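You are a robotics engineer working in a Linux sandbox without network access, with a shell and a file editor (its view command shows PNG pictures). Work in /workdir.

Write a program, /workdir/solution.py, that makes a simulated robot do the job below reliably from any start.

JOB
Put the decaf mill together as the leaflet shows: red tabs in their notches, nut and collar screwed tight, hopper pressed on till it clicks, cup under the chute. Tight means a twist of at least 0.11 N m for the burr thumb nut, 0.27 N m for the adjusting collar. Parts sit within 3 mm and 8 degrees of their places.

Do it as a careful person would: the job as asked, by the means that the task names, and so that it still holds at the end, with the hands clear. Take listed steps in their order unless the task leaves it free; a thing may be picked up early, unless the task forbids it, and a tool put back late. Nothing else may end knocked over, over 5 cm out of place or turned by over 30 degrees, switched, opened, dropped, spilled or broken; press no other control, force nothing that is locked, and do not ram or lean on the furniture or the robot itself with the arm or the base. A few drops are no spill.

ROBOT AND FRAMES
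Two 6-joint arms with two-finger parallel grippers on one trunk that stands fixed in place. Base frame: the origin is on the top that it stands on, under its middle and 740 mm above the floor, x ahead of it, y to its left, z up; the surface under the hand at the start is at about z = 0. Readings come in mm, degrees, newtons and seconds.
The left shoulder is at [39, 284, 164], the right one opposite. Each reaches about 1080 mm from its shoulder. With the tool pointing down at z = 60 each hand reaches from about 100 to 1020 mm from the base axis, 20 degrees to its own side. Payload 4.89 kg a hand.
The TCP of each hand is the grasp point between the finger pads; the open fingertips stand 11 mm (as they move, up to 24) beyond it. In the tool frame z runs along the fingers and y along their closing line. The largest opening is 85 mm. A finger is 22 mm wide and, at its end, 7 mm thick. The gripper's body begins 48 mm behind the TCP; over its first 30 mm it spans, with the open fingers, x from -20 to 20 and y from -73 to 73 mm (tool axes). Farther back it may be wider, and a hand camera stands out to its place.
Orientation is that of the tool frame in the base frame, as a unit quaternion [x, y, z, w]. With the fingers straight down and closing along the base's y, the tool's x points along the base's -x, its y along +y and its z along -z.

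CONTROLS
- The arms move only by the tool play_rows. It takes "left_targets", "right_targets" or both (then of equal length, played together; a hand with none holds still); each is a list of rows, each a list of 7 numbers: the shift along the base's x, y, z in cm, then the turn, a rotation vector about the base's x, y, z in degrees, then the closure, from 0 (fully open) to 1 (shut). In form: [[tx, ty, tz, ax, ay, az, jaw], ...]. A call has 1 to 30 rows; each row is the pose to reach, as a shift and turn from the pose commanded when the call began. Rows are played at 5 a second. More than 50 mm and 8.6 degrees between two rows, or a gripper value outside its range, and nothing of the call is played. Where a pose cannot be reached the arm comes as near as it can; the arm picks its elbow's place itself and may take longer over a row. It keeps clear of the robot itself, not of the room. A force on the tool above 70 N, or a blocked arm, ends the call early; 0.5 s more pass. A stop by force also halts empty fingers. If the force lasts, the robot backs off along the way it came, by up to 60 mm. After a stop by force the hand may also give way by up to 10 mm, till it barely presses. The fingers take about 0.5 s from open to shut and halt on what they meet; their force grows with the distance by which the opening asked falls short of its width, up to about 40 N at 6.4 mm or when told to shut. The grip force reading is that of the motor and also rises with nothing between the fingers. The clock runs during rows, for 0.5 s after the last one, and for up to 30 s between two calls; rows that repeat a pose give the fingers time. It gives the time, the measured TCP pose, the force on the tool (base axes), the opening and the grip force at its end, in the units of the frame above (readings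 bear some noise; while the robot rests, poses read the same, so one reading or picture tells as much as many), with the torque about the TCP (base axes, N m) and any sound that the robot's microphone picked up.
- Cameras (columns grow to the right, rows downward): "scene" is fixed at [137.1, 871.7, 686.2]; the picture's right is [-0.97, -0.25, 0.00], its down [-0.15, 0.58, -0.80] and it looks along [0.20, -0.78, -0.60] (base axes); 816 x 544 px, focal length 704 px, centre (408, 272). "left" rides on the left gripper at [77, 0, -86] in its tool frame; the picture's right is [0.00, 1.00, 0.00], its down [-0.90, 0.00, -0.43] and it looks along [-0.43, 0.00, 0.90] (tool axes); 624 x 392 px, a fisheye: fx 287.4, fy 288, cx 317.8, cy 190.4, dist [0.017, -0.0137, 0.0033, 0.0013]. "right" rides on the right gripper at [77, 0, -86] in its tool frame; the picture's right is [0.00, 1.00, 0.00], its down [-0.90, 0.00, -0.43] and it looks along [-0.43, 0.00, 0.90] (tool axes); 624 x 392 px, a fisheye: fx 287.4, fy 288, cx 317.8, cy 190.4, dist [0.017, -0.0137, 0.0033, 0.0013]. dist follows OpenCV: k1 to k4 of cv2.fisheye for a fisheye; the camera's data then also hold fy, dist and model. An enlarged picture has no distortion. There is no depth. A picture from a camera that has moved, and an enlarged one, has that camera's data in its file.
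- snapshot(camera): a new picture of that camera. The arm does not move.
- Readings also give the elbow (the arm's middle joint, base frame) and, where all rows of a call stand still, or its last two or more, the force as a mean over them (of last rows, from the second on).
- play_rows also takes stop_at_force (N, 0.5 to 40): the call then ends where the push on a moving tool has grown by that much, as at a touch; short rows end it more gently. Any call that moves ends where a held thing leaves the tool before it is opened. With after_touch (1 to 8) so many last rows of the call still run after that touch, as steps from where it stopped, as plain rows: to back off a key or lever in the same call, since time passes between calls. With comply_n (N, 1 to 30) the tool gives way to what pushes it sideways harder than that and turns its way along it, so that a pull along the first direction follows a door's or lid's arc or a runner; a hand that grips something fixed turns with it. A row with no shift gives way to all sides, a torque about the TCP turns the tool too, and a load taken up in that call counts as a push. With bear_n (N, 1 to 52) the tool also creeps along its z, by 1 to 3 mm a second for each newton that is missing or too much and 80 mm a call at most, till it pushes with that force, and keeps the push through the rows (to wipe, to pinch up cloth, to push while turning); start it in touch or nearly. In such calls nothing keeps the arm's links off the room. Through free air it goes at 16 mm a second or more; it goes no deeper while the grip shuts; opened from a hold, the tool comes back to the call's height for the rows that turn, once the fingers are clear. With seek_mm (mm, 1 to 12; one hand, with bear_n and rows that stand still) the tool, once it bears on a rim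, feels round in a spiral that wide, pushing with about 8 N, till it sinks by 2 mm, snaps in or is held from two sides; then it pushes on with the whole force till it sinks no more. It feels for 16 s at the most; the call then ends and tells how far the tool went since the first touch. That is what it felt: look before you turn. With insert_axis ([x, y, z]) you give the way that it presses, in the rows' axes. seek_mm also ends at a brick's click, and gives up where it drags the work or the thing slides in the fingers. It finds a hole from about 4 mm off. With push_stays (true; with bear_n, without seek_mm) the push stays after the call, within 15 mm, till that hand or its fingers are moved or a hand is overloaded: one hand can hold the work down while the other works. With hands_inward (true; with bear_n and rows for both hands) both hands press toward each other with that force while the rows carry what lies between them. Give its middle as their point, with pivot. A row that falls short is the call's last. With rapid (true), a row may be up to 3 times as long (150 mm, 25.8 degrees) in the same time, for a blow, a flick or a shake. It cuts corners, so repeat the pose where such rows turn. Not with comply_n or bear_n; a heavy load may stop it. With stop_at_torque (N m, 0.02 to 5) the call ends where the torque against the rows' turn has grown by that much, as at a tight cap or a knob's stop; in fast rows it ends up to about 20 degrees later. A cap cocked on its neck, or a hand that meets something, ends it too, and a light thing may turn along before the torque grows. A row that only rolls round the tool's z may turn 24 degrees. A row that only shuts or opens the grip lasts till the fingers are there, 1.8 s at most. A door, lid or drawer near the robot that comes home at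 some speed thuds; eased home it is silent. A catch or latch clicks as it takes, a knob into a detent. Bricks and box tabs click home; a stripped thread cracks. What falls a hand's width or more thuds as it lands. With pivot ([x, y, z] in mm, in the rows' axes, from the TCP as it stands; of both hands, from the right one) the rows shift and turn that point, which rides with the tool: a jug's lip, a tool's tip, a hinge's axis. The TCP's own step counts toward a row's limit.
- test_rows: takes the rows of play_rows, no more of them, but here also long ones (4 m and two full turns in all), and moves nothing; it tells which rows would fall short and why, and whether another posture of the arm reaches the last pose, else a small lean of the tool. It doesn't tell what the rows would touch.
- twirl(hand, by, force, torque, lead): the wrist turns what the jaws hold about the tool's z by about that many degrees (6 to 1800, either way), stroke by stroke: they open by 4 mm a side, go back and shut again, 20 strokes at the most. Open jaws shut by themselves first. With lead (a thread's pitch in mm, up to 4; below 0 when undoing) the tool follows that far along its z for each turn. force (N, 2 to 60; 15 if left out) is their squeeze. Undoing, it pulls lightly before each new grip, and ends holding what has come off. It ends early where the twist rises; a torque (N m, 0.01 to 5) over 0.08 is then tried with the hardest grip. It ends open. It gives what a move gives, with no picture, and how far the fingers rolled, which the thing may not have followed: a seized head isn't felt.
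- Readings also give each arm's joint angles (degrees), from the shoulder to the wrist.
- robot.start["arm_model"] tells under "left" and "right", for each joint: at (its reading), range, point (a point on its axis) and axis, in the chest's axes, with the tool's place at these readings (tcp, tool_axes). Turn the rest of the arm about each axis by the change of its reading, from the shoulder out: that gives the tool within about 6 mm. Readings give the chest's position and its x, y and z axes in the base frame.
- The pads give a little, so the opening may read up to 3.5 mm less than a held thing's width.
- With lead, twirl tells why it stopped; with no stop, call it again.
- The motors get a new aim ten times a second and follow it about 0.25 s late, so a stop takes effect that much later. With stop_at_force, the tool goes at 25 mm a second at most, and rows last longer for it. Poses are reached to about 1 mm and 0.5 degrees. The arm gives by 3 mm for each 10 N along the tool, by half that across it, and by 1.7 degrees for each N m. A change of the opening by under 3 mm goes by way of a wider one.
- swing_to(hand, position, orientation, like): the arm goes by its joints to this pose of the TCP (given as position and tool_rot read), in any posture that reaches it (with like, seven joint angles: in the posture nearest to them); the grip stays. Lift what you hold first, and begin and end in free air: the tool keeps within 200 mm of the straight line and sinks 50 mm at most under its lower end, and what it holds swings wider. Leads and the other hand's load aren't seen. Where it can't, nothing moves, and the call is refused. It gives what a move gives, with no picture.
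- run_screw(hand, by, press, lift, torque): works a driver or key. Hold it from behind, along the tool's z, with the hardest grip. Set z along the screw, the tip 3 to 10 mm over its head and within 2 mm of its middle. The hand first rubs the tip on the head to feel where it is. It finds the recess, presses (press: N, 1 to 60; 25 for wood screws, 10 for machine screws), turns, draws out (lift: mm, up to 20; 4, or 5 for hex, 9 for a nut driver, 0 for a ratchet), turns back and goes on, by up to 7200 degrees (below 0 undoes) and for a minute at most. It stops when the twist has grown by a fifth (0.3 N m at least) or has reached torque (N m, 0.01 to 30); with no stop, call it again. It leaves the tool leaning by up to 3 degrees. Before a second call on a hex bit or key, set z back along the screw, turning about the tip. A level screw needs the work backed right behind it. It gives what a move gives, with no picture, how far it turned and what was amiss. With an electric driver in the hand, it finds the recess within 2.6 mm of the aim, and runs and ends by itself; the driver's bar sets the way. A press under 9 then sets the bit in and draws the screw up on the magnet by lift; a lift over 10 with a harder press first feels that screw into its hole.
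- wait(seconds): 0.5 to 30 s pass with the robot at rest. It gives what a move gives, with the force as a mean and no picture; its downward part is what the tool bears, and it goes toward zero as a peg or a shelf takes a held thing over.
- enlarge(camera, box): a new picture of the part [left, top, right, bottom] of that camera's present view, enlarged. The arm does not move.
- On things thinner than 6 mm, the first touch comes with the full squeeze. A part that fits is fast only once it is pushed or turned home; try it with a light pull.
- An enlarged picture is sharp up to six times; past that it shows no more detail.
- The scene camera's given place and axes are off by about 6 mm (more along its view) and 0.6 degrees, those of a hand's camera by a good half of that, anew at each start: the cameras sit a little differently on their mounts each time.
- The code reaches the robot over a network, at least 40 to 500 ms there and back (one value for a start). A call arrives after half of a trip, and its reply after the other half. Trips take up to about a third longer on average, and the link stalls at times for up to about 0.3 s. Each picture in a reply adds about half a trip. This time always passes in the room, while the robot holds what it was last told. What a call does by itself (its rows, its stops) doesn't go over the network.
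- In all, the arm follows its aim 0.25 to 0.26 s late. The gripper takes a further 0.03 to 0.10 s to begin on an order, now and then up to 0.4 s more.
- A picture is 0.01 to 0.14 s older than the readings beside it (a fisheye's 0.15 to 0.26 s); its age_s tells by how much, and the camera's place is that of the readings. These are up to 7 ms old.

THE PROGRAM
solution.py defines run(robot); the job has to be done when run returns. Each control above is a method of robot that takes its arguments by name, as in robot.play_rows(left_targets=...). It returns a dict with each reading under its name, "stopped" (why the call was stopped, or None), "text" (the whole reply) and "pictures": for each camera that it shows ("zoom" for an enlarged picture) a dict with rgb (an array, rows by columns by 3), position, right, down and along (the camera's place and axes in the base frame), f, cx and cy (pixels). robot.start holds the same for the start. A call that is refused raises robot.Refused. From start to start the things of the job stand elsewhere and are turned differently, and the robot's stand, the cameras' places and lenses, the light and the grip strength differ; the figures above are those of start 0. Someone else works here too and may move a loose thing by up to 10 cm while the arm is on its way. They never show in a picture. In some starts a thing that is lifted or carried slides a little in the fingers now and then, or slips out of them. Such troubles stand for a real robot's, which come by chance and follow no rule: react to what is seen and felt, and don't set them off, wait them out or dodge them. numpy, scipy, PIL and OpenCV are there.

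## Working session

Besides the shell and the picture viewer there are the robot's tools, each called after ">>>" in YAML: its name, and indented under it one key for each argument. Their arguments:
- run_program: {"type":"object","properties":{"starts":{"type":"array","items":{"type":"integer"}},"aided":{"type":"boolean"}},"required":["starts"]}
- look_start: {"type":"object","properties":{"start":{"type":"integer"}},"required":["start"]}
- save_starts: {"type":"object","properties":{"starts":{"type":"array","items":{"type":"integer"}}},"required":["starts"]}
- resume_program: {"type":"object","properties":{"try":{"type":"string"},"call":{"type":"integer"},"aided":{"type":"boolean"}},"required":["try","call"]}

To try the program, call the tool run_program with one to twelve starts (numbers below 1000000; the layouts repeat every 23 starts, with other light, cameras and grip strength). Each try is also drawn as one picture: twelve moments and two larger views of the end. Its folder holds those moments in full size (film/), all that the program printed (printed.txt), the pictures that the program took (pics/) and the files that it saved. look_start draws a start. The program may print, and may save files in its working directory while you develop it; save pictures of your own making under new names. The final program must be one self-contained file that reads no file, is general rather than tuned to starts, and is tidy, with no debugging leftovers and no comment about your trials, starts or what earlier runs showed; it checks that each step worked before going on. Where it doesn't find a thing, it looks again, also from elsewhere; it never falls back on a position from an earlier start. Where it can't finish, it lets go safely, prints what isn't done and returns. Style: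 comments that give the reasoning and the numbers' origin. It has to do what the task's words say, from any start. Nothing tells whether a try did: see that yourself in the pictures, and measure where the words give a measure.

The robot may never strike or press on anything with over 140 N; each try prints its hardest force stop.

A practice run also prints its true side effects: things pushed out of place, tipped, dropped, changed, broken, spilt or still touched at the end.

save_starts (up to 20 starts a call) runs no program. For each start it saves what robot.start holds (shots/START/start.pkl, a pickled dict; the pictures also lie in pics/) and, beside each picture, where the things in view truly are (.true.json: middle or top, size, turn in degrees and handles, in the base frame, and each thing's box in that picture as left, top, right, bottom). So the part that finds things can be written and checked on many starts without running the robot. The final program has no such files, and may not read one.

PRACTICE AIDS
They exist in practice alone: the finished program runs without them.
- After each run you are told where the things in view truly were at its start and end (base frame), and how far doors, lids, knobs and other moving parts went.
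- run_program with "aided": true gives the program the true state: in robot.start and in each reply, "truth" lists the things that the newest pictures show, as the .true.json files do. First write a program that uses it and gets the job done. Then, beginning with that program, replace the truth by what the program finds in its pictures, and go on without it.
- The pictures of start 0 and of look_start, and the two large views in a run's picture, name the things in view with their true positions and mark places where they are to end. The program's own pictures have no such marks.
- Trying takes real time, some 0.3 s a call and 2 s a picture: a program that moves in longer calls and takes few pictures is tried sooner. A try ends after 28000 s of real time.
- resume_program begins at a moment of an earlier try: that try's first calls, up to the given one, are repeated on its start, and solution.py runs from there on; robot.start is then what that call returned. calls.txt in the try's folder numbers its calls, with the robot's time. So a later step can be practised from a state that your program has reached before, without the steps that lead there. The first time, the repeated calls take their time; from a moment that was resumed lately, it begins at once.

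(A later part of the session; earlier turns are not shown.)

>>> run_program:
  starts: [2301,2303,2305,2307,2309,2311,2313,2315,2317,2319]

```text
start 2301: the program ran to its end; ended at 836 s after 434 calls; force stops 0; side effects: none; picture: runs/036_start2301/film.png
truly, at the start (base frame, mm): decaf mill middle [269.0, -50.0, 84.0], turned -93.0 degrees; grounds sweeper middle [151.0, 279.0, 7.0], turned -114.0 degrees; cone burr middle [370.0, 165.0, 17.0], turned 51.0 degrees; ring burr middle [379.0, 350.0, 18.0], turned -88.0 degrees; hopper seal middle [271.0, 64.0, 12.0], turned 142.0 degrees; small hopper lid middle [191.0, -288.0, 18.0], turned -65.0 degrees; grounds cup middle [178.0, -180.0, 28.0], turned -23.0 degrees; burr thumb nut middle [431.0, -66.0, 7.0], turned -26.0 degrees; adjusting collar middle [144.0, 123.0, 9.0], turned 47.0 degrees; small hopper middle [436.0, -327.0, 44.0], turned -74.0 degrees; mill leaflet middle [603.0, 210.0, 133.0], turned -87.0 degrees; mill parts board middle [340.0, 170.0, 4.0], turned -90.0 degrees; mill fittings board middle [349.0, -252.0, 4.0], turned -94.0 degrees
truly, at the end (base frame, mm): decaf mill middle [269.0, -50.0, 84.0], turned -93.0 degrees; grounds sweeper middle [303.0, -52.0, 132.0], turned -140.0 degrees; cone burr middle [303.0, -52.0, 148.0], turned 18.0 degrees; ring burr middle [303.0, -52.0, 149.0], turned 87.0 degrees; hopper seal middle [303.0, -52.0, 151.0], turned 137.0 degrees; small hopper lid middle [303.0, -51.0, 235.0], turned -38.0 degrees; grounds cup middle [222.0, -47.0, 42.0], turned 19.0 degrees; burr thumb nut middle [303.0, -52.0, 164.0], turned -115.0 degrees; adjusting collar middle [303.0, -52.0, 138.0], turned 30.0 degrees; small hopper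 middle [303.0, -52.0, 192.0], turned -32.0 degrees; mill fittings board middle [349.0, -252.0, 4.0], turned -94.0 degrees; mill leaflet middle [603.0, 210.0, 133.0], turned -87.0 degrees; mill parts board middle [340.0, 170.0, 4.0], turned -90.0 degrees
grounds sweeper: in place
cone burr: in place
burr thumb nut: in place
ring burr: in place
adjusting collar: in place
hopper seal: in place
small hopper: in place
small hopper lid: in place
grounds cup: in place
The mill is put together.

start 2303: the program ran to its end; ended at 1046 s after 422 calls; force stops 0; side effects: none; picture: runs/036_start2303/film.png
truly, at the start (base frame, mm): decaf mill middle [308.0, -30.0, 84.0], turned -88.0 degrees; grounds sweeper middle [230.0, 97.0, 15.0], turned -24.0 degrees; cone burr middle [447.0, -27.0, 9.0], turned -108.0 degrees; ring burr middle [360.0, 83.0, 26.0], turned 5.0 degrees; hopper seal middle [500.0, -126.0, 5.0], turned 90.0 degrees; small hopper lid middle [267.0, -360.0, 21.0], turned 104.0 degrees; grounds cup middle [155.0, -185.0, 28.0], turned 103.0 degrees; burr thumb nut middle [443.0, -96.0, 7.0], turned 44.0 degrees; adjusting collar middle [333.0, 208.0, 17.0], turned 142.0 degrees; small hopper middle [435.0, -299.0, 44.0], turned -132.0 degrees; mill leaflet middle [594.0, 215.0, 133.0], turned -87.0 degrees; mill fittings board middle [340.0, -250.0, 4.0], turned -90.0 degrees; mill parts board middle [344.0, 176.0, 4.0], turned -92.0 degrees
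truly, at the end (base frame, mm): decaf mill middle [308.0, -30.0, 84.0], turned -87.0 degrees; grounds sweeper middle [343.0, -28.0, 132.0], turned -21.0 degrees; cone burr middle [343.0, -28.0, 148.0], turned 122.0 degrees; ring burr middle [342.0, -28.0, 149.0], turned 93.0 degrees; hopper seal middle [342.0, -29.0, 151.0], turned 108.0 degrees; small hopper lid middle [342.0, -28.0, 235.0], turned 136.0 degrees; grounds cup middle [260.0, -32.0, 42.0], turned 151.0 degrees; burr thumb nut middle [342.0, -28.0, 164.0], turned 48.0 degrees; adjusting collar middle [342.0, -28.0, 138.0], turned 104.0 degrees; small hopper middle [342.0, -28.0, 192.0], turned -99.0 degrees; mill leaflet middle [594.0, 215.0, 133.0], turned -87.0 degrees; mill fittings board middle [340.0, -250.0, 4.0], turned -90.0 degrees; mill parts board middle [344.0, 176.0, 4.0], turned -92.0 degrees
grounds sweeper: in place
cone burr: in place
burr thumb nut: in place
ring burr: in place
adjusting collar: in place
hopper seal: in place
small hopper: in place
small hopper lid: in place
grounds cup: in place
The mill is put together.

start 2305: the program ran to its end; ended at 1580 s after 810 calls; force stops 0; side effects: none; picture: runs/036_start2305/film.png
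truly, at the start (base frame, mm): decaf mill middle [340.0, 10.0, 84.0], turned -90.0 degrees; grounds sweeper middle [208.0, 169.0, 13.0], turned -170.0 degrees; cone burr middle [418.0, 116.0, 15.0], turned -14.0 degrees; ring burr middle [293.0, 290.0, 26.0], turned -89.0 degrees; hopper seal middle [191.0, 6.0, 5.0], turned 49.0 degrees; small hopper lid middle [246.0, -252.0, 22.0], turned -39.0 degrees; grounds cup middle [495.0, -16.0, 28.0], turned -67.0 degrees; burr thumb nut middle [255.0, 233.0, 15.0], turned -8.0 degrees; adjusting collar middle [441.0, 227.0, 17.0], turned -12.0 degrees; small hopper middle [456.0, -295.0, 44.0], turned 101.0 degrees; mill leaflet middle [604.0, 289.0, 133.0], turned -90.0 degrees; mill fittings board middle [348.0, -203.0, 4.0], turned -95.0 degrees
truly, at the end (base frame, mm): decaf mill middle [340.0, 10.0, 84.0], turned -91.0 degrees; cone burr middle [374.0, 9.0, 148.0], turned 108.0 degrees; ring burr middle [373.0, 9.0, 149.0], turned -91.0 degrees; hopper seal middle [373.0, 10.0, 151.0], turned 78.0 degrees; small hopper lid middle [373.0, 9.0, 235.0], turned -12.0 degrees; grounds cup middle [291.0, 11.0, 42.0], turned -148.0 degrees; burr thumb nut middle [374.0, 9.0, 164.0], turned -49.0 degrees; adjusting collar middle [374.0, 9.0, 138.0], turned 52.0 degrees; small hopper middle [374.0, 9.0, 192.0], turned 143.0 degrees; mill leaflet middle [604.0, 289.0, 133.0], turned -90.0 degrees; mill parts board middle [338.0, 223.0, 4.0], turned -88.0 degrees; mill fittings board middle [348.0, -203.0, 4.0], turned -95.0 degrees
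grounds sweeper: in place
cone burr: it slipped out of the fingers
cone burr: the fingers met something on the way down
cone burr: it slipped out of the fingers
cone burr: the cone burr is not where it was
cone burr: it slipped out of the fingers
cone burr: in place
burr thumb nut: in place
ring burr: in place
adjusting collar: it slipped out of the fingers
adjusting collar: in place
hopper seal: in place
small hopper: in place
small hopper lid: in place
grounds cup: it is not seen to sit in its place
grounds cup: in place
The mill is put together.

start 2307: the program ran to its end; ended at 990 s after 421 calls; force stops 0; side effects: none; picture: runs/036_start2307/film.png
truly, at the start (base frame, mm): decaf mill middle [340.0, 10.0, 84.0], turned -90.0 degrees; grounds sweeper middle [268.0, 100.0, 15.0], turned 93.0 degrees; cone burr middle [142.0, 222.0, 9.0], turned 155.0 degrees; ring burr middle [346.0, 144.0, 26.0], turned -169.0 degrees; hopper seal middle [196.0, -280.0, 9.0], turned 6.0 degrees; small hopper lid middle [296.0, -299.0, 22.0], turned 76.0 degrees; grounds cup middle [497.0, -36.0, 28.0], turned 38.0 degrees; burr thumb nut middle [144.0, 288.0, 7.0], turned -168.0 degrees; adjusting collar middle [243.0, 378.0, 9.0], turned 92.0 degrees; small hopper middle [450.0, -239.0, 44.0], turned 38.0 degrees; mill leaflet middle [612.0, 345.0, 133.0], turned -90.0 degrees; mill fittings board middle [340.0, -200.0, 4.0], turned -90.0 degrees; mill parts board middle [339.0, 204.0, 4.0], turned -90.0 degrees
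truly, at the end (base frame, mm): decaf mill middle [339.0, 9.0, 84.0], turned -90.0 degrees; grounds sweeper middle [373.0, 9.0, 132.0], turned 78.0 degrees; cone burr middle [373.0, 9.0, 148.0], turned 125.0 degrees; ring burr middle [373.0, 9.0, 149.0], turned 90.0 degrees; hopper seal middle [373.0, 9.0, 151.0], turned 0.0 degrees; small hopper lid middle [374.0, 8.0, 235.0], turned 120.0 degrees; grounds cup middle [292.0, 9.0, 42.0], turned -70.0 degrees; burr thumb nut middle [373.0, 9.0, 164.0], turned 164.0 degrees; adjusting collar middle [373.0, 9.0, 138.0], turned 56.0 degrees; small hopper middle [373.0, 9.0, 192.0], turned 83.0 degrees; mill leaflet middle [612.0, 345.0, 133.0], turned -90.0 degrees; mill fittings board middle [340.0, -200.0, 4.0], turned -90.0 degrees; mill parts board middle [339.0, 204.0, 4.0], turned -90.0 degrees
grounds sweeper: in place
cone burr: in place
burr thumb nut: in place
ring burr: in place
adjusting collar: in place
hopper seal: in place
small hopper: in place
small hopper lid: in place
grounds cup: in place
The mill is put together.

start 2309: the program ran to its end; ended at 1026 s after 444 calls; force stops 0; side effects: none; picture: runs/036_start2309/film.png
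truly, at the start (base frame, mm): decaf mill middle [331.0, 19.0, 84.0], turned -94.0 degrees; grounds sweeper middle [210.0, -118.0, 14.0], turned -169.0 degrees; cone burr middle [278.0, 182.0, 17.0], turned -7.0 degrees; ring burr middle [279.0, 350.0, 22.0], turned 113.0 degrees; hopper seal middle [182.0, -9.0, 5.0], turned -74.0 degrees; small hopper lid middle [297.0, -109.0, 22.0], turned 98.0 degrees; grounds cup middle [202.0, -288.0, 33.0], turned -164.0 degrees; burr thumb nut middle [459.0, 127.0, 15.0], turned -114.0 degrees; adjusting collar middle [154.0, 208.0, 9.0], turned 166.0 degrees; small hopper middle [407.0, -294.0, 44.0], turned -61.0 degrees; mill leaflet middle [602.0, 327.0, 133.0], turned -90.0 degrees; mill fittings board middle [340.0, -200.0, 4.0], turned -90.0 degrees; mill parts board middle [340.0, 220.0, 4.0], turned -90.0 degrees
truly, at the end (base frame, mm): decaf mill middle [330.0, 19.0, 84.0], turned -94.0 degrees; grounds sweeper middle [365.0, 16.0, 132.0], turned -174.0 degrees; cone burr middle [364.0, 16.0, 148.0], turned -11.0 degrees; ring burr middle [365.0, 16.0, 149.0], turned 87.0 degrees; hopper seal middle [364.0, 16.0, 151.0], turned -79.0 degrees; small hopper lid middle [364.0, 16.0, 235.0], turned 113.0 degrees; grounds cup middle [283.0, 22.0, 42.0], turned -34.0 degrees; burr thumb nut middle [364.0, 16.0, 164.0], turned -144.0 degrees; adjusting collar middle [364.0, 16.0, 138.0], turned 121.0 degrees; small hopper middle [364.0, 16.0, 192.0], turned 85.0 degrees; mill leaflet middle [602.0, 327.0, 133.0], turned -90.0 degrees; mill parts board middle [340.0, 220.0, 4.0], turned -90.0 degrees; mill fittings board middle [340.0, -200.0, 4.0], turned -90.0 degrees
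grounds sweeper: in place
cone burr: in place
burr thumb nut: in place
ring burr: in place
adjusting collar: in place
hopper seal: in place
small hopper: it slipped out of the fingers
small hopper: in place
small hopper lid: in place
grounds cup: in place
The mill is put together.

start 2311: the program ran to its end; ended at 1036 s after 478 calls; force stops 0; side effects: none; picture: runs/036_start2311/film.png
truly, at the start (base frame, mm): decaf mill middle [328.0, -43.0, 84.0], turned -88.0 degrees; grounds sweeper middle [468.0, -27.0, 7.0], turned -102.0 degrees; cone burr middle [287.0, 137.0, 17.0], turned -18.0 degrees; ring burr middle [356.0, 187.0, 26.0], turned -16.0 degrees; hopper seal middle [166.0, -63.0, 5.0], turned -92.0 degrees; small hopper lid middle [276.0, -366.0, 20.0], turned 122.0 degrees; grounds cup middle [232.0, 69.0, 36.0], turned -21.0 degrees; burr thumb nut middle [323.0, 303.0, 7.0], turned 58.0 degrees; adjusting collar middle [155.0, 166.0, 9.0], turned 33.0 degrees; small hopper middle [461.0, -172.0, 44.0], turned 55.0 degrees; mill leaflet middle [600.0, 258.0, 133.0], turned -88.0 degrees; mill fittings board middle [340.0, -250.0, 4.0], turned -90.0 degrees
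truly, at the end (base frame, mm): decaf mill middle [328.0, -43.0, 84.0], turned -88.0 degrees; grounds sweeper middle [362.0, -42.0, 132.0], turned 139.0 degrees; cone burr middle [362.0, -42.0, 148.0], turned -44.0 degrees; ring burr middle [361.0, -43.0, 149.0], turned -89.0 degrees; hopper seal middle [361.0, -42.0, 151.0], turned -106.0 degrees; small hopper lid middle [362.0, -43.0, 235.0], turned 138.0 degrees; grounds cup middle [280.0, -44.0, 42.0], turned 27.0 degrees; burr thumb nut middle [362.0, -42.0, 164.0], turned 172.0 degrees; adjusting collar middle [362.0, -42.0, 138.0], turned 27.0 degrees; small hopper middle [362.0, -42.0, 192.0], turned 72.0 degrees; mill leaflet middle [600.0, 258.0, 133.0], turned -88.0 degrees; mill fittings board middle [340.0, -250.0, 4.0], turned -90.0 degrees; mill parts board middle [340.0, 170.0, 4.0], turned -90.0 degrees
grounds sweeper: in place
cone burr: in place
burr thumb nut: in place
ring burr: in place
adjusting collar: in place
hopper seal: in place
small hopper: in place
small hopper lid: in place
grounds cup: in place
The mill is put together.

start 2313: the program ran to its end; ended at 928 s after 412 calls; force stops 0; side effects: none; picture: runs/036_start2313/film.png
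truly, at the start (base frame, mm): decaf mill middle [460.0, -66.0, 84.0], turned 88.0 degrees; grounds sweeper middle [138.0, -189.0, 7.0], turned 80.0 degrees; cone burr middle [424.0, 251.0, 17.0], turned -40.0 degrees; ring burr middle [333.0, 323.0, 18.0], turned -97.0 degrees; hopper seal middle [166.0, 0.0, 5.0], turned 55.0 degrees; small hopper lid middle [356.0, -255.0, 22.0], turned -101.0 degrees; grounds cup middle [177.0, -98.0, 28.0], turned 175.0 degrees; burr thumb nut middle [383.0, 32.0, 7.0], turned -2.0 degrees; adjusting collar middle [291.0, 114.0, 17.0], turned -28.0 degrees; small hopper middle [551.0, -316.0, 36.0], turned 144.0 degrees; mill leaflet middle [614.0, 218.0, 133.0], turned -91.0 degrees; mill fittings board middle [333.0, -259.0, 4.0], turned -92.0 degrees; mill parts board middle [331.0, 172.0, 4.0], turned -88.0 degrees
truly, at the end (base frame, mm): decaf mill middle [460.0, -67.0, 84.0], turned 88.0 degrees; grounds sweeper middle [426.0, -66.0, 132.0], turned 108.0 degrees; cone burr middle [426.0, -66.0, 148.0], turned -92.0 degrees; ring burr middle [426.0, -66.0, 149.0], turned 88.0 degrees; hopper seal middle [426.0, -66.0, 151.0], turned 69.0 degrees; small hopper lid middle [426.0, -66.0, 235.0], turned -73.0 degrees; grounds cup middle [508.0, -68.0, 42.0], turned -52.0 degrees; burr thumb nut middle [426.0, -66.0, 164.0], turned -25.0 degrees; adjusting collar middle [426.0, -66.0, 138.0], turned -56.0 degrees; small hopper middle [426.0, -66.0, 192.0], turned 173.0 degrees; mill fittings board middle [333.0, -259.0, 4.0], turned -92.0 degrees; mill leaflet middle [614.0, 218.0, 133.0], turned -91.0 degrees; mill parts board middle [331.0, 172.0, 4.0], turned -88.0 degrees
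grounds sweeper: in place
cone burr: in place
burr thumb nut: in place
ring burr: in place
adjusting collar: in place
hopper seal: in place
small hopper: in place
small hopper lid: in place
grounds cup: in place
The mill is put together.

start 2315: the program ran to its end; ended at 826 s after 422 calls; force stops 0; side effects: none; picture: runs/036_start2315/film.png
truly, at the start (base frame, mm): decaf mill middle [289.0, 46.0, 84.0], turned -90.0 degrees; grounds sweeper middle [312.0, 159.0, 13.0], turned 19.0 degrees; cone burr middle [387.0, 355.0, 17.0], turned 46.0 degrees; ring burr middle [49.0, 282.0, 18.0], turned 90.0 degrees; hopper seal middle [89.0, -84.0, 5.0], turned -118.0 degrees; small hopper lid middle [322.0, -95.0, 22.0], turned -10.0 degrees; grounds cup middle [439.0, -91.0, 32.0], turned 176.0 degrees; burr thumb nut middle [464.0, 49.0, 7.0], turned -49.0 degrees; adjusting collar middle [101.0, 148.0, 9.0], turned 76.0 degrees; small hopper middle [313.0, -216.0, 44.0], turned -174.0 degrees; mill leaflet middle [551.0, 325.0, 133.0], turned -91.0 degrees; mill fittings board middle [293.0, -150.0, 4.0], turned -90.0 degrees; mill parts board middle [290.0, 270.0, 4.0], turned -90.0 degrees
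truly, at the end (base frame, mm): decaf mill middle [289.0, 46.0, 84.0], turned -90.0 degrees; grounds sweeper middle [323.0, 45.0, 132.0], turned 19.0 degrees; cone burr middle [323.0, 45.0, 148.0], turned 1.0 degrees; ring burr middle [323.0, 45.0, 149.0], turned 89.0 degrees; hopper seal middle [322.0, 45.0, 151.0], turned -149.0 degrees; small hopper lid middle [323.0, 46.0, 235.0], turned 4.0 degrees; grounds cup middle [240.0, 45.0, 42.0], turned 146.0 degrees; burr thumb nut middle [323.0, 45.0, 164.0], turned -47.0 degrees; adjusting collar middle [323.0, 45.0, 138.0], turned 75.0 degrees; small hopper middle [323.0, 45.0, 192.0], turned -144.0 degrees; mill leaflet middle [551.0, 325.0, 133.0], turned -91.0 degrees; mill parts board middle [290.0, 270.0, 4.0], turned -90.0 degrees; mill fittings board middle [293.0, -150.0, 4.0], turned -90.0 degrees
grounds sweeper: in place
cone burr: in place
burr thumb nut: in place
ring burr: in place
adjusting collar: in place
hopper seal: in place
small hopper: in place
small hopper lid: in place
grounds cup: in place
The mill is put together.

start 2317: the program ran to its end; ended at 879 s after 427 calls; force stops 0; side effects: none; picture: runs/036_start2317/film.png
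truly, at the start (base frame, mm): decaf mill middle [286.0, 1.0, 84.0], turned -100.0 degrees; grounds sweeper middle [95.0, -44.0, 7.0], turned 24.0 degrees; cone burr middle [266.0, 338.0, 13.0], turned -149.0 degrees; ring burr middle [107.0, 155.0, 24.0], turned 114.0 degrees; hopper seal middle [103.0, -154.0, 10.0], turned 24.0 degrees; small hopper lid middle [168.0, -253.0, 22.0], turned -176.0 degrees; grounds cup middle [186.0, -357.0, 28.0], turned -153.0 degrees; burr thumb nut middle [307.0, 206.0, 15.0], turned -86.0 degrees; adjusting collar middle [173.0, 295.0, 17.0], turned 83.0 degrees; small hopper middle [366.0, -297.0, 42.0], turned -149.0 degrees; mill leaflet middle [512.0, 297.0, 133.0], turned -88.0 degrees; mill parts board middle [240.0, 220.0, 4.0], turned -90.0 degrees
truly, at the end (base frame, mm): decaf mill middle [286.0, 1.0, 84.0], turned -101.0 degrees; grounds sweeper middle [319.0, -6.0, 132.0], turned -44.0 degrees; cone burr middle [320.0, -6.0, 148.0], turned 170.0 degrees; ring burr middle [320.0, -5.0, 149.0], turned 80.0 degrees; hopper seal middle [320.0, -5.0, 151.0], turned -2.0 degrees; small hopper lid middle [319.0, -6.0, 235.0], turned -141.0 degrees; grounds cup middle [238.0, 10.0, 42.0], turned 33.0 degrees; burr thumb nut middle [320.0, -5.0, 164.0], turned -143.0 degrees; adjusting collar middle [320.0, -5.0, 138.0], turned 25.0 degrees; small hopper middle [320.0, -5.0, 192.0], turned -86.0 degrees; mill leaflet middle [512.0, 297.0, 133.0], turned -88.0 degrees; mill parts board middle [240.0, 220.0, 4.0], turned -90.0 degrees; mill fittings board middle [243.0, -207.0, 4.0], turned -89.0 degrees
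grounds sweeper: in place
cone burr: in place
burr thumb nut: in place
ring burr: in place
adjusting collar: in place
hopper seal: in place
small hopper: in place
small hopper lid: in place
grounds cup: in place
The mill is put together.

start 2319: the program ran to its end; ended at 957 s after 437 calls; force stops 0; side effects: none; picture: runs/036_start2319/film.png
truly, at the start (base frame, mm): decaf mill middle [300.0, 48.0, 84.0], turned 93.0 degrees; grounds sweeper middle [197.0, 306.0, 15.0], turned 92.0 degrees; cone burr middle [136.0, 288.0, 17.0], turned 162.0 degrees; ring burr middle [342.0, 283.0, 26.0], turned 51.0 degrees; hopper seal middle [263.0, -167.0, 13.0], turned 86.0 degrees; small hopper lid middle [125.0, -22.0, 18.0], turned 104.0 degrees; grounds cup middle [122.0, -206.0, 36.0], turned 118.0 degrees; burr thumb nut middle [23.0, 288.0, 7.0], turned 130.0 degrees; adjusting collar middle [84.0, 104.0, 9.0], turned -54.0 degrees; small hopper middle [338.0, -329.0, 36.0], turned -172.0 degrees; mill leaflet middle [507.0, 375.0, 133.0], turned -93.0 degrees
truly, at the end (base frame, mm): decaf mill middle [300.0, 48.0, 84.0], turned 94.0 degrees; grounds sweeper middle [266.0, 46.0, 132.0], turned 65.0 degrees; cone burr middle [266.0, 46.0, 148.0], turned 137.0 degrees; ring burr middle [266.0, 46.0, 149.0], turned -86.0 degrees; hopper seal middle [265.0, 46.0, 151.0], turned 107.0 degrees; small hopper lid middle [266.0, 46.0, 235.0], turned 17.0 degrees; grounds cup middle [350.0, 51.0, 42.0], turned 17.0 degrees; adjusting collar middle [266.0, 46.0, 138.0], turned -48.0 degrees; small hopper middle [266.0, 46.0, 192.0], turned -109.0 degrees; mill leaflet middle [507.0, 375.0, 133.0], turned -93.0 degrees; mill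 parts board middle [240.0, 270.0, 4.0], turned -90.0 degrees; mill fittings board middle [240.0, -150.0, 4.0], turned -90.0 degrees
grounds sweeper: in place
cone burr: in place
burr thumb nut: in place
ring burr: in place
adjusting collar: in place
hopper seal: in place
small hopper: in place
small hopper lid: in place
grounds cup: in place
The mill is put together.
```

```bash
cd /workdir; ls runs/036_start2305 | head; ls runs/036_start2305/pics | wc -l; grep -n -i twirl runs/036_start2319/calls.txt | cut -c1-260; sed -n 1,5p runs/036_start2319/calls.txt | cut -c1-200; cat dev/pt.py; cat runs/036_start2305/printed.txt | tail -8 | cut -c1-200
```

```text
calls.txt
film
film.png
pics
printed.txt
solution.py
388
201:201 386.8 s twirl
202:202 435.7 s twirl
203:203 483.9 s twirl
204:204 495.4 s twirl
278:278 663.8 s twirl
279:279 675.5 s twirl
1 1.5 s play_rows
2 2.7 s wait
3 2.9 s enlarge
4 3.3 s enlarge
5 4.8 s play_rows
# pt.py run first last [cols size]: contact sheet of a tidy run's pictures
import sys,glob,cv2,numpy as np,os
run,a,b=sys.argv[1],int(sys.argv[2]),int(sys.argv[3]); cols=int(sys.argv[4]) if sys.argv[4:] else 8; sz=int(sys.argv[5]) if sys.argv[5:] else 200
fs=sorted(glob.glob(f'/workdir/runs/{run}/pics/*zoom.png'),key=lambda f:int(os.path.basename(f).split('_')[0])); ims=[]
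for k,f in list(enumerate(fs))[a:b]:
    im=cv2.resize(cv2.imread(f),(sz,sz),interpolation=cv2.INTER_AREA); cv2.putText(im,f'{k}',(3,14),0,.5,(255,255,0),1); ims.append(im)
ims+=[ims[0]*0]*(-len(ims)%cols); cv2.imwrite('/workdir/view/a.jpg',np.vstack([np.hstack(ims[i:i+cols]) for i in range(0,len(ims),cols)]),[1,90]); print(len(fs))
adjusting collar: it slipped out of the fingers
adjusting collar: in place
hopper seal: in place
small hopper: in place
small hopper lid: in place
grounds cup: it is not seen to sit in its place
grounds cup: in place
The mill is put together.
```

View /workdir/runs/036_start2305/film.png

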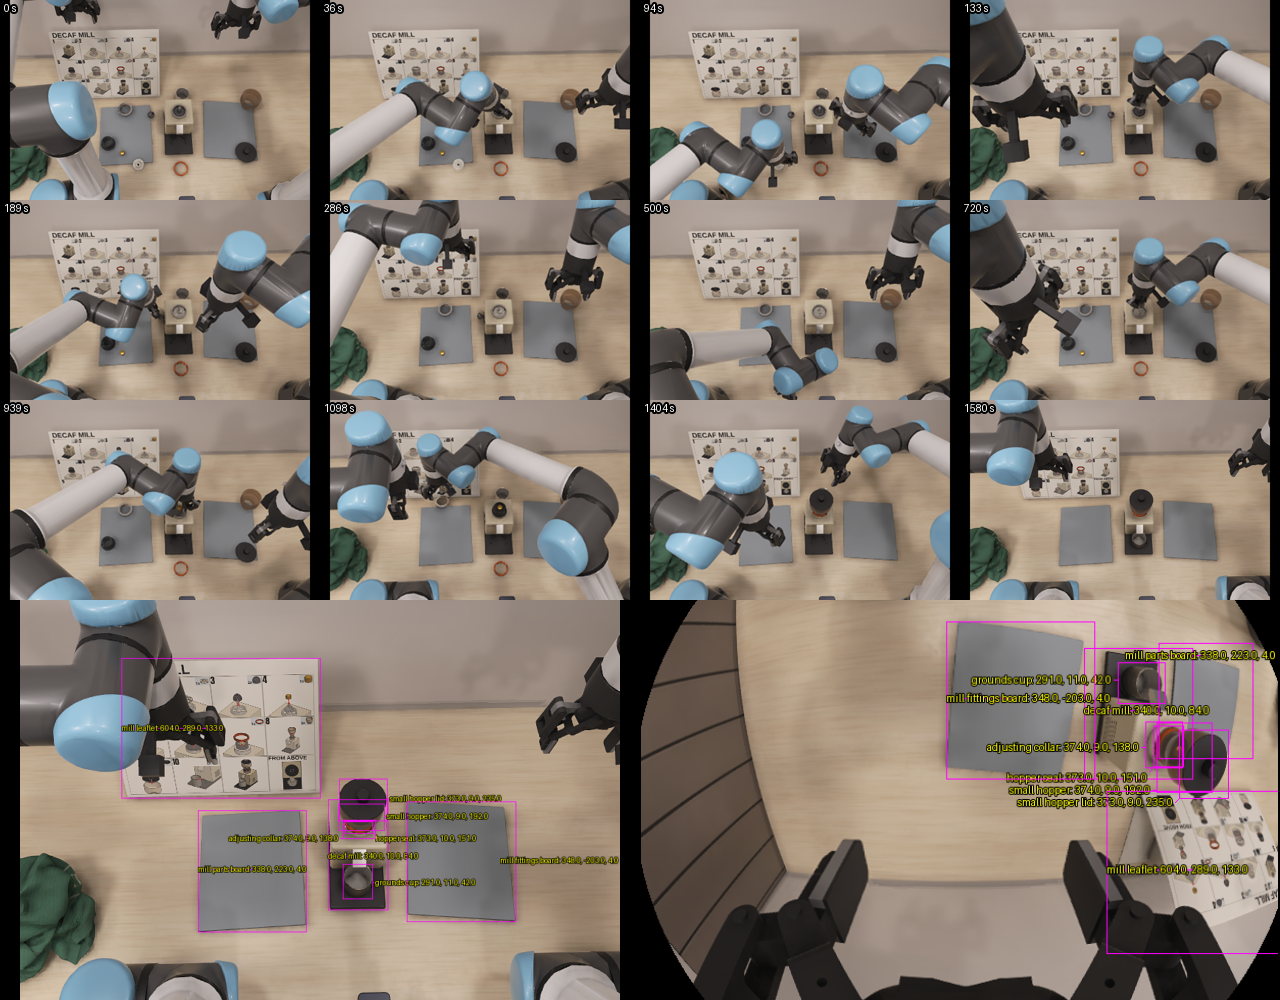

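View /workdir/runs/036_start2319/film.png

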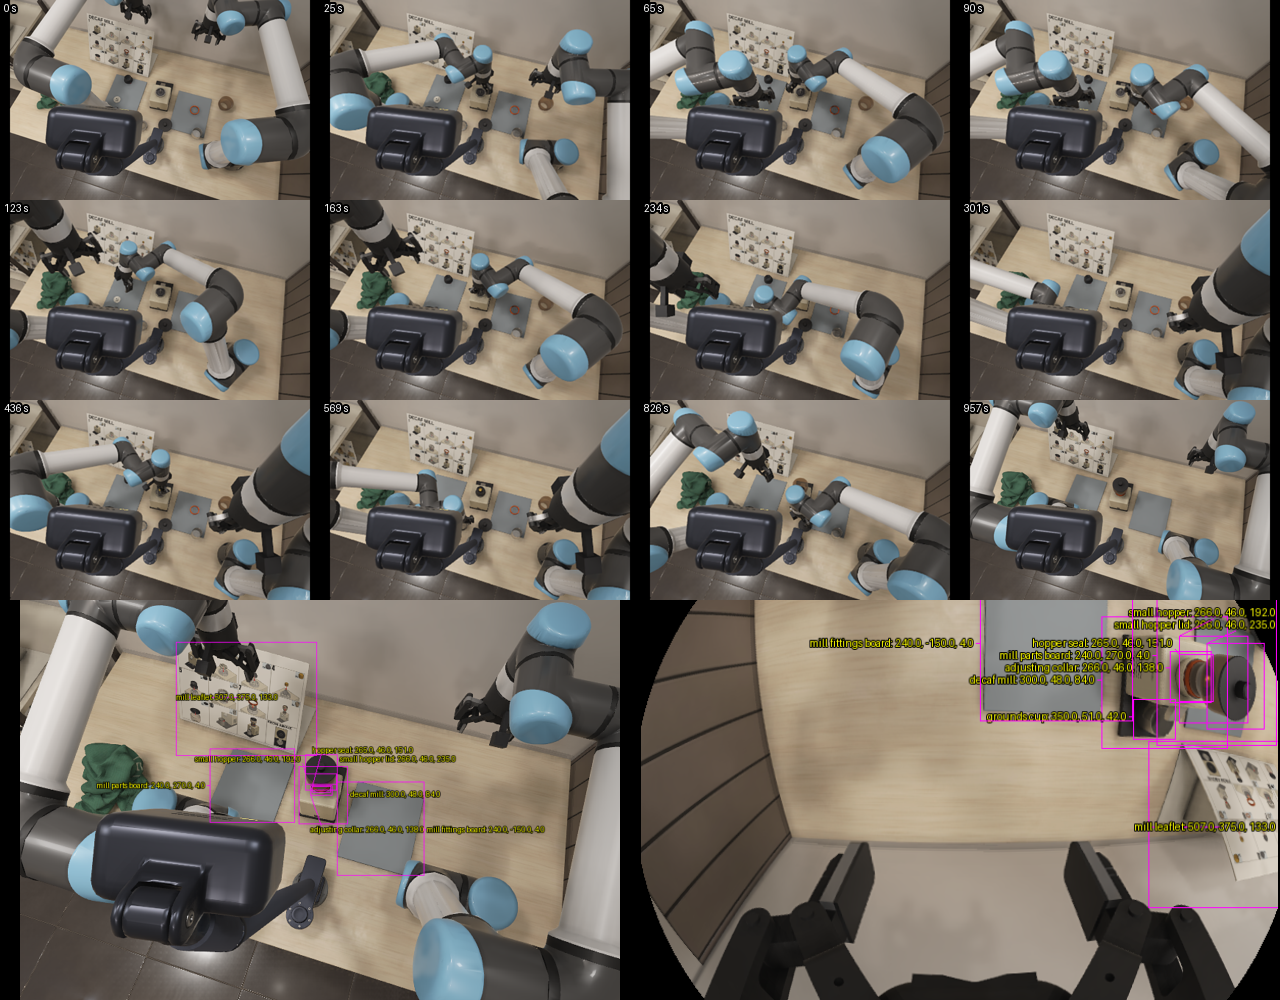

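```bash
cd /workdir && python3 dev/pt.py 036_start2319 36 60 8 200 && cp view/a.jpg view/b.jpg && python3 dev/pt.py 036_start2305 22 38 8 200 && cp view/a.jpg view/c.jpg && python3 dev/pt.py 036_start2305 162 194 8 200
```

```text
88
191
191
```

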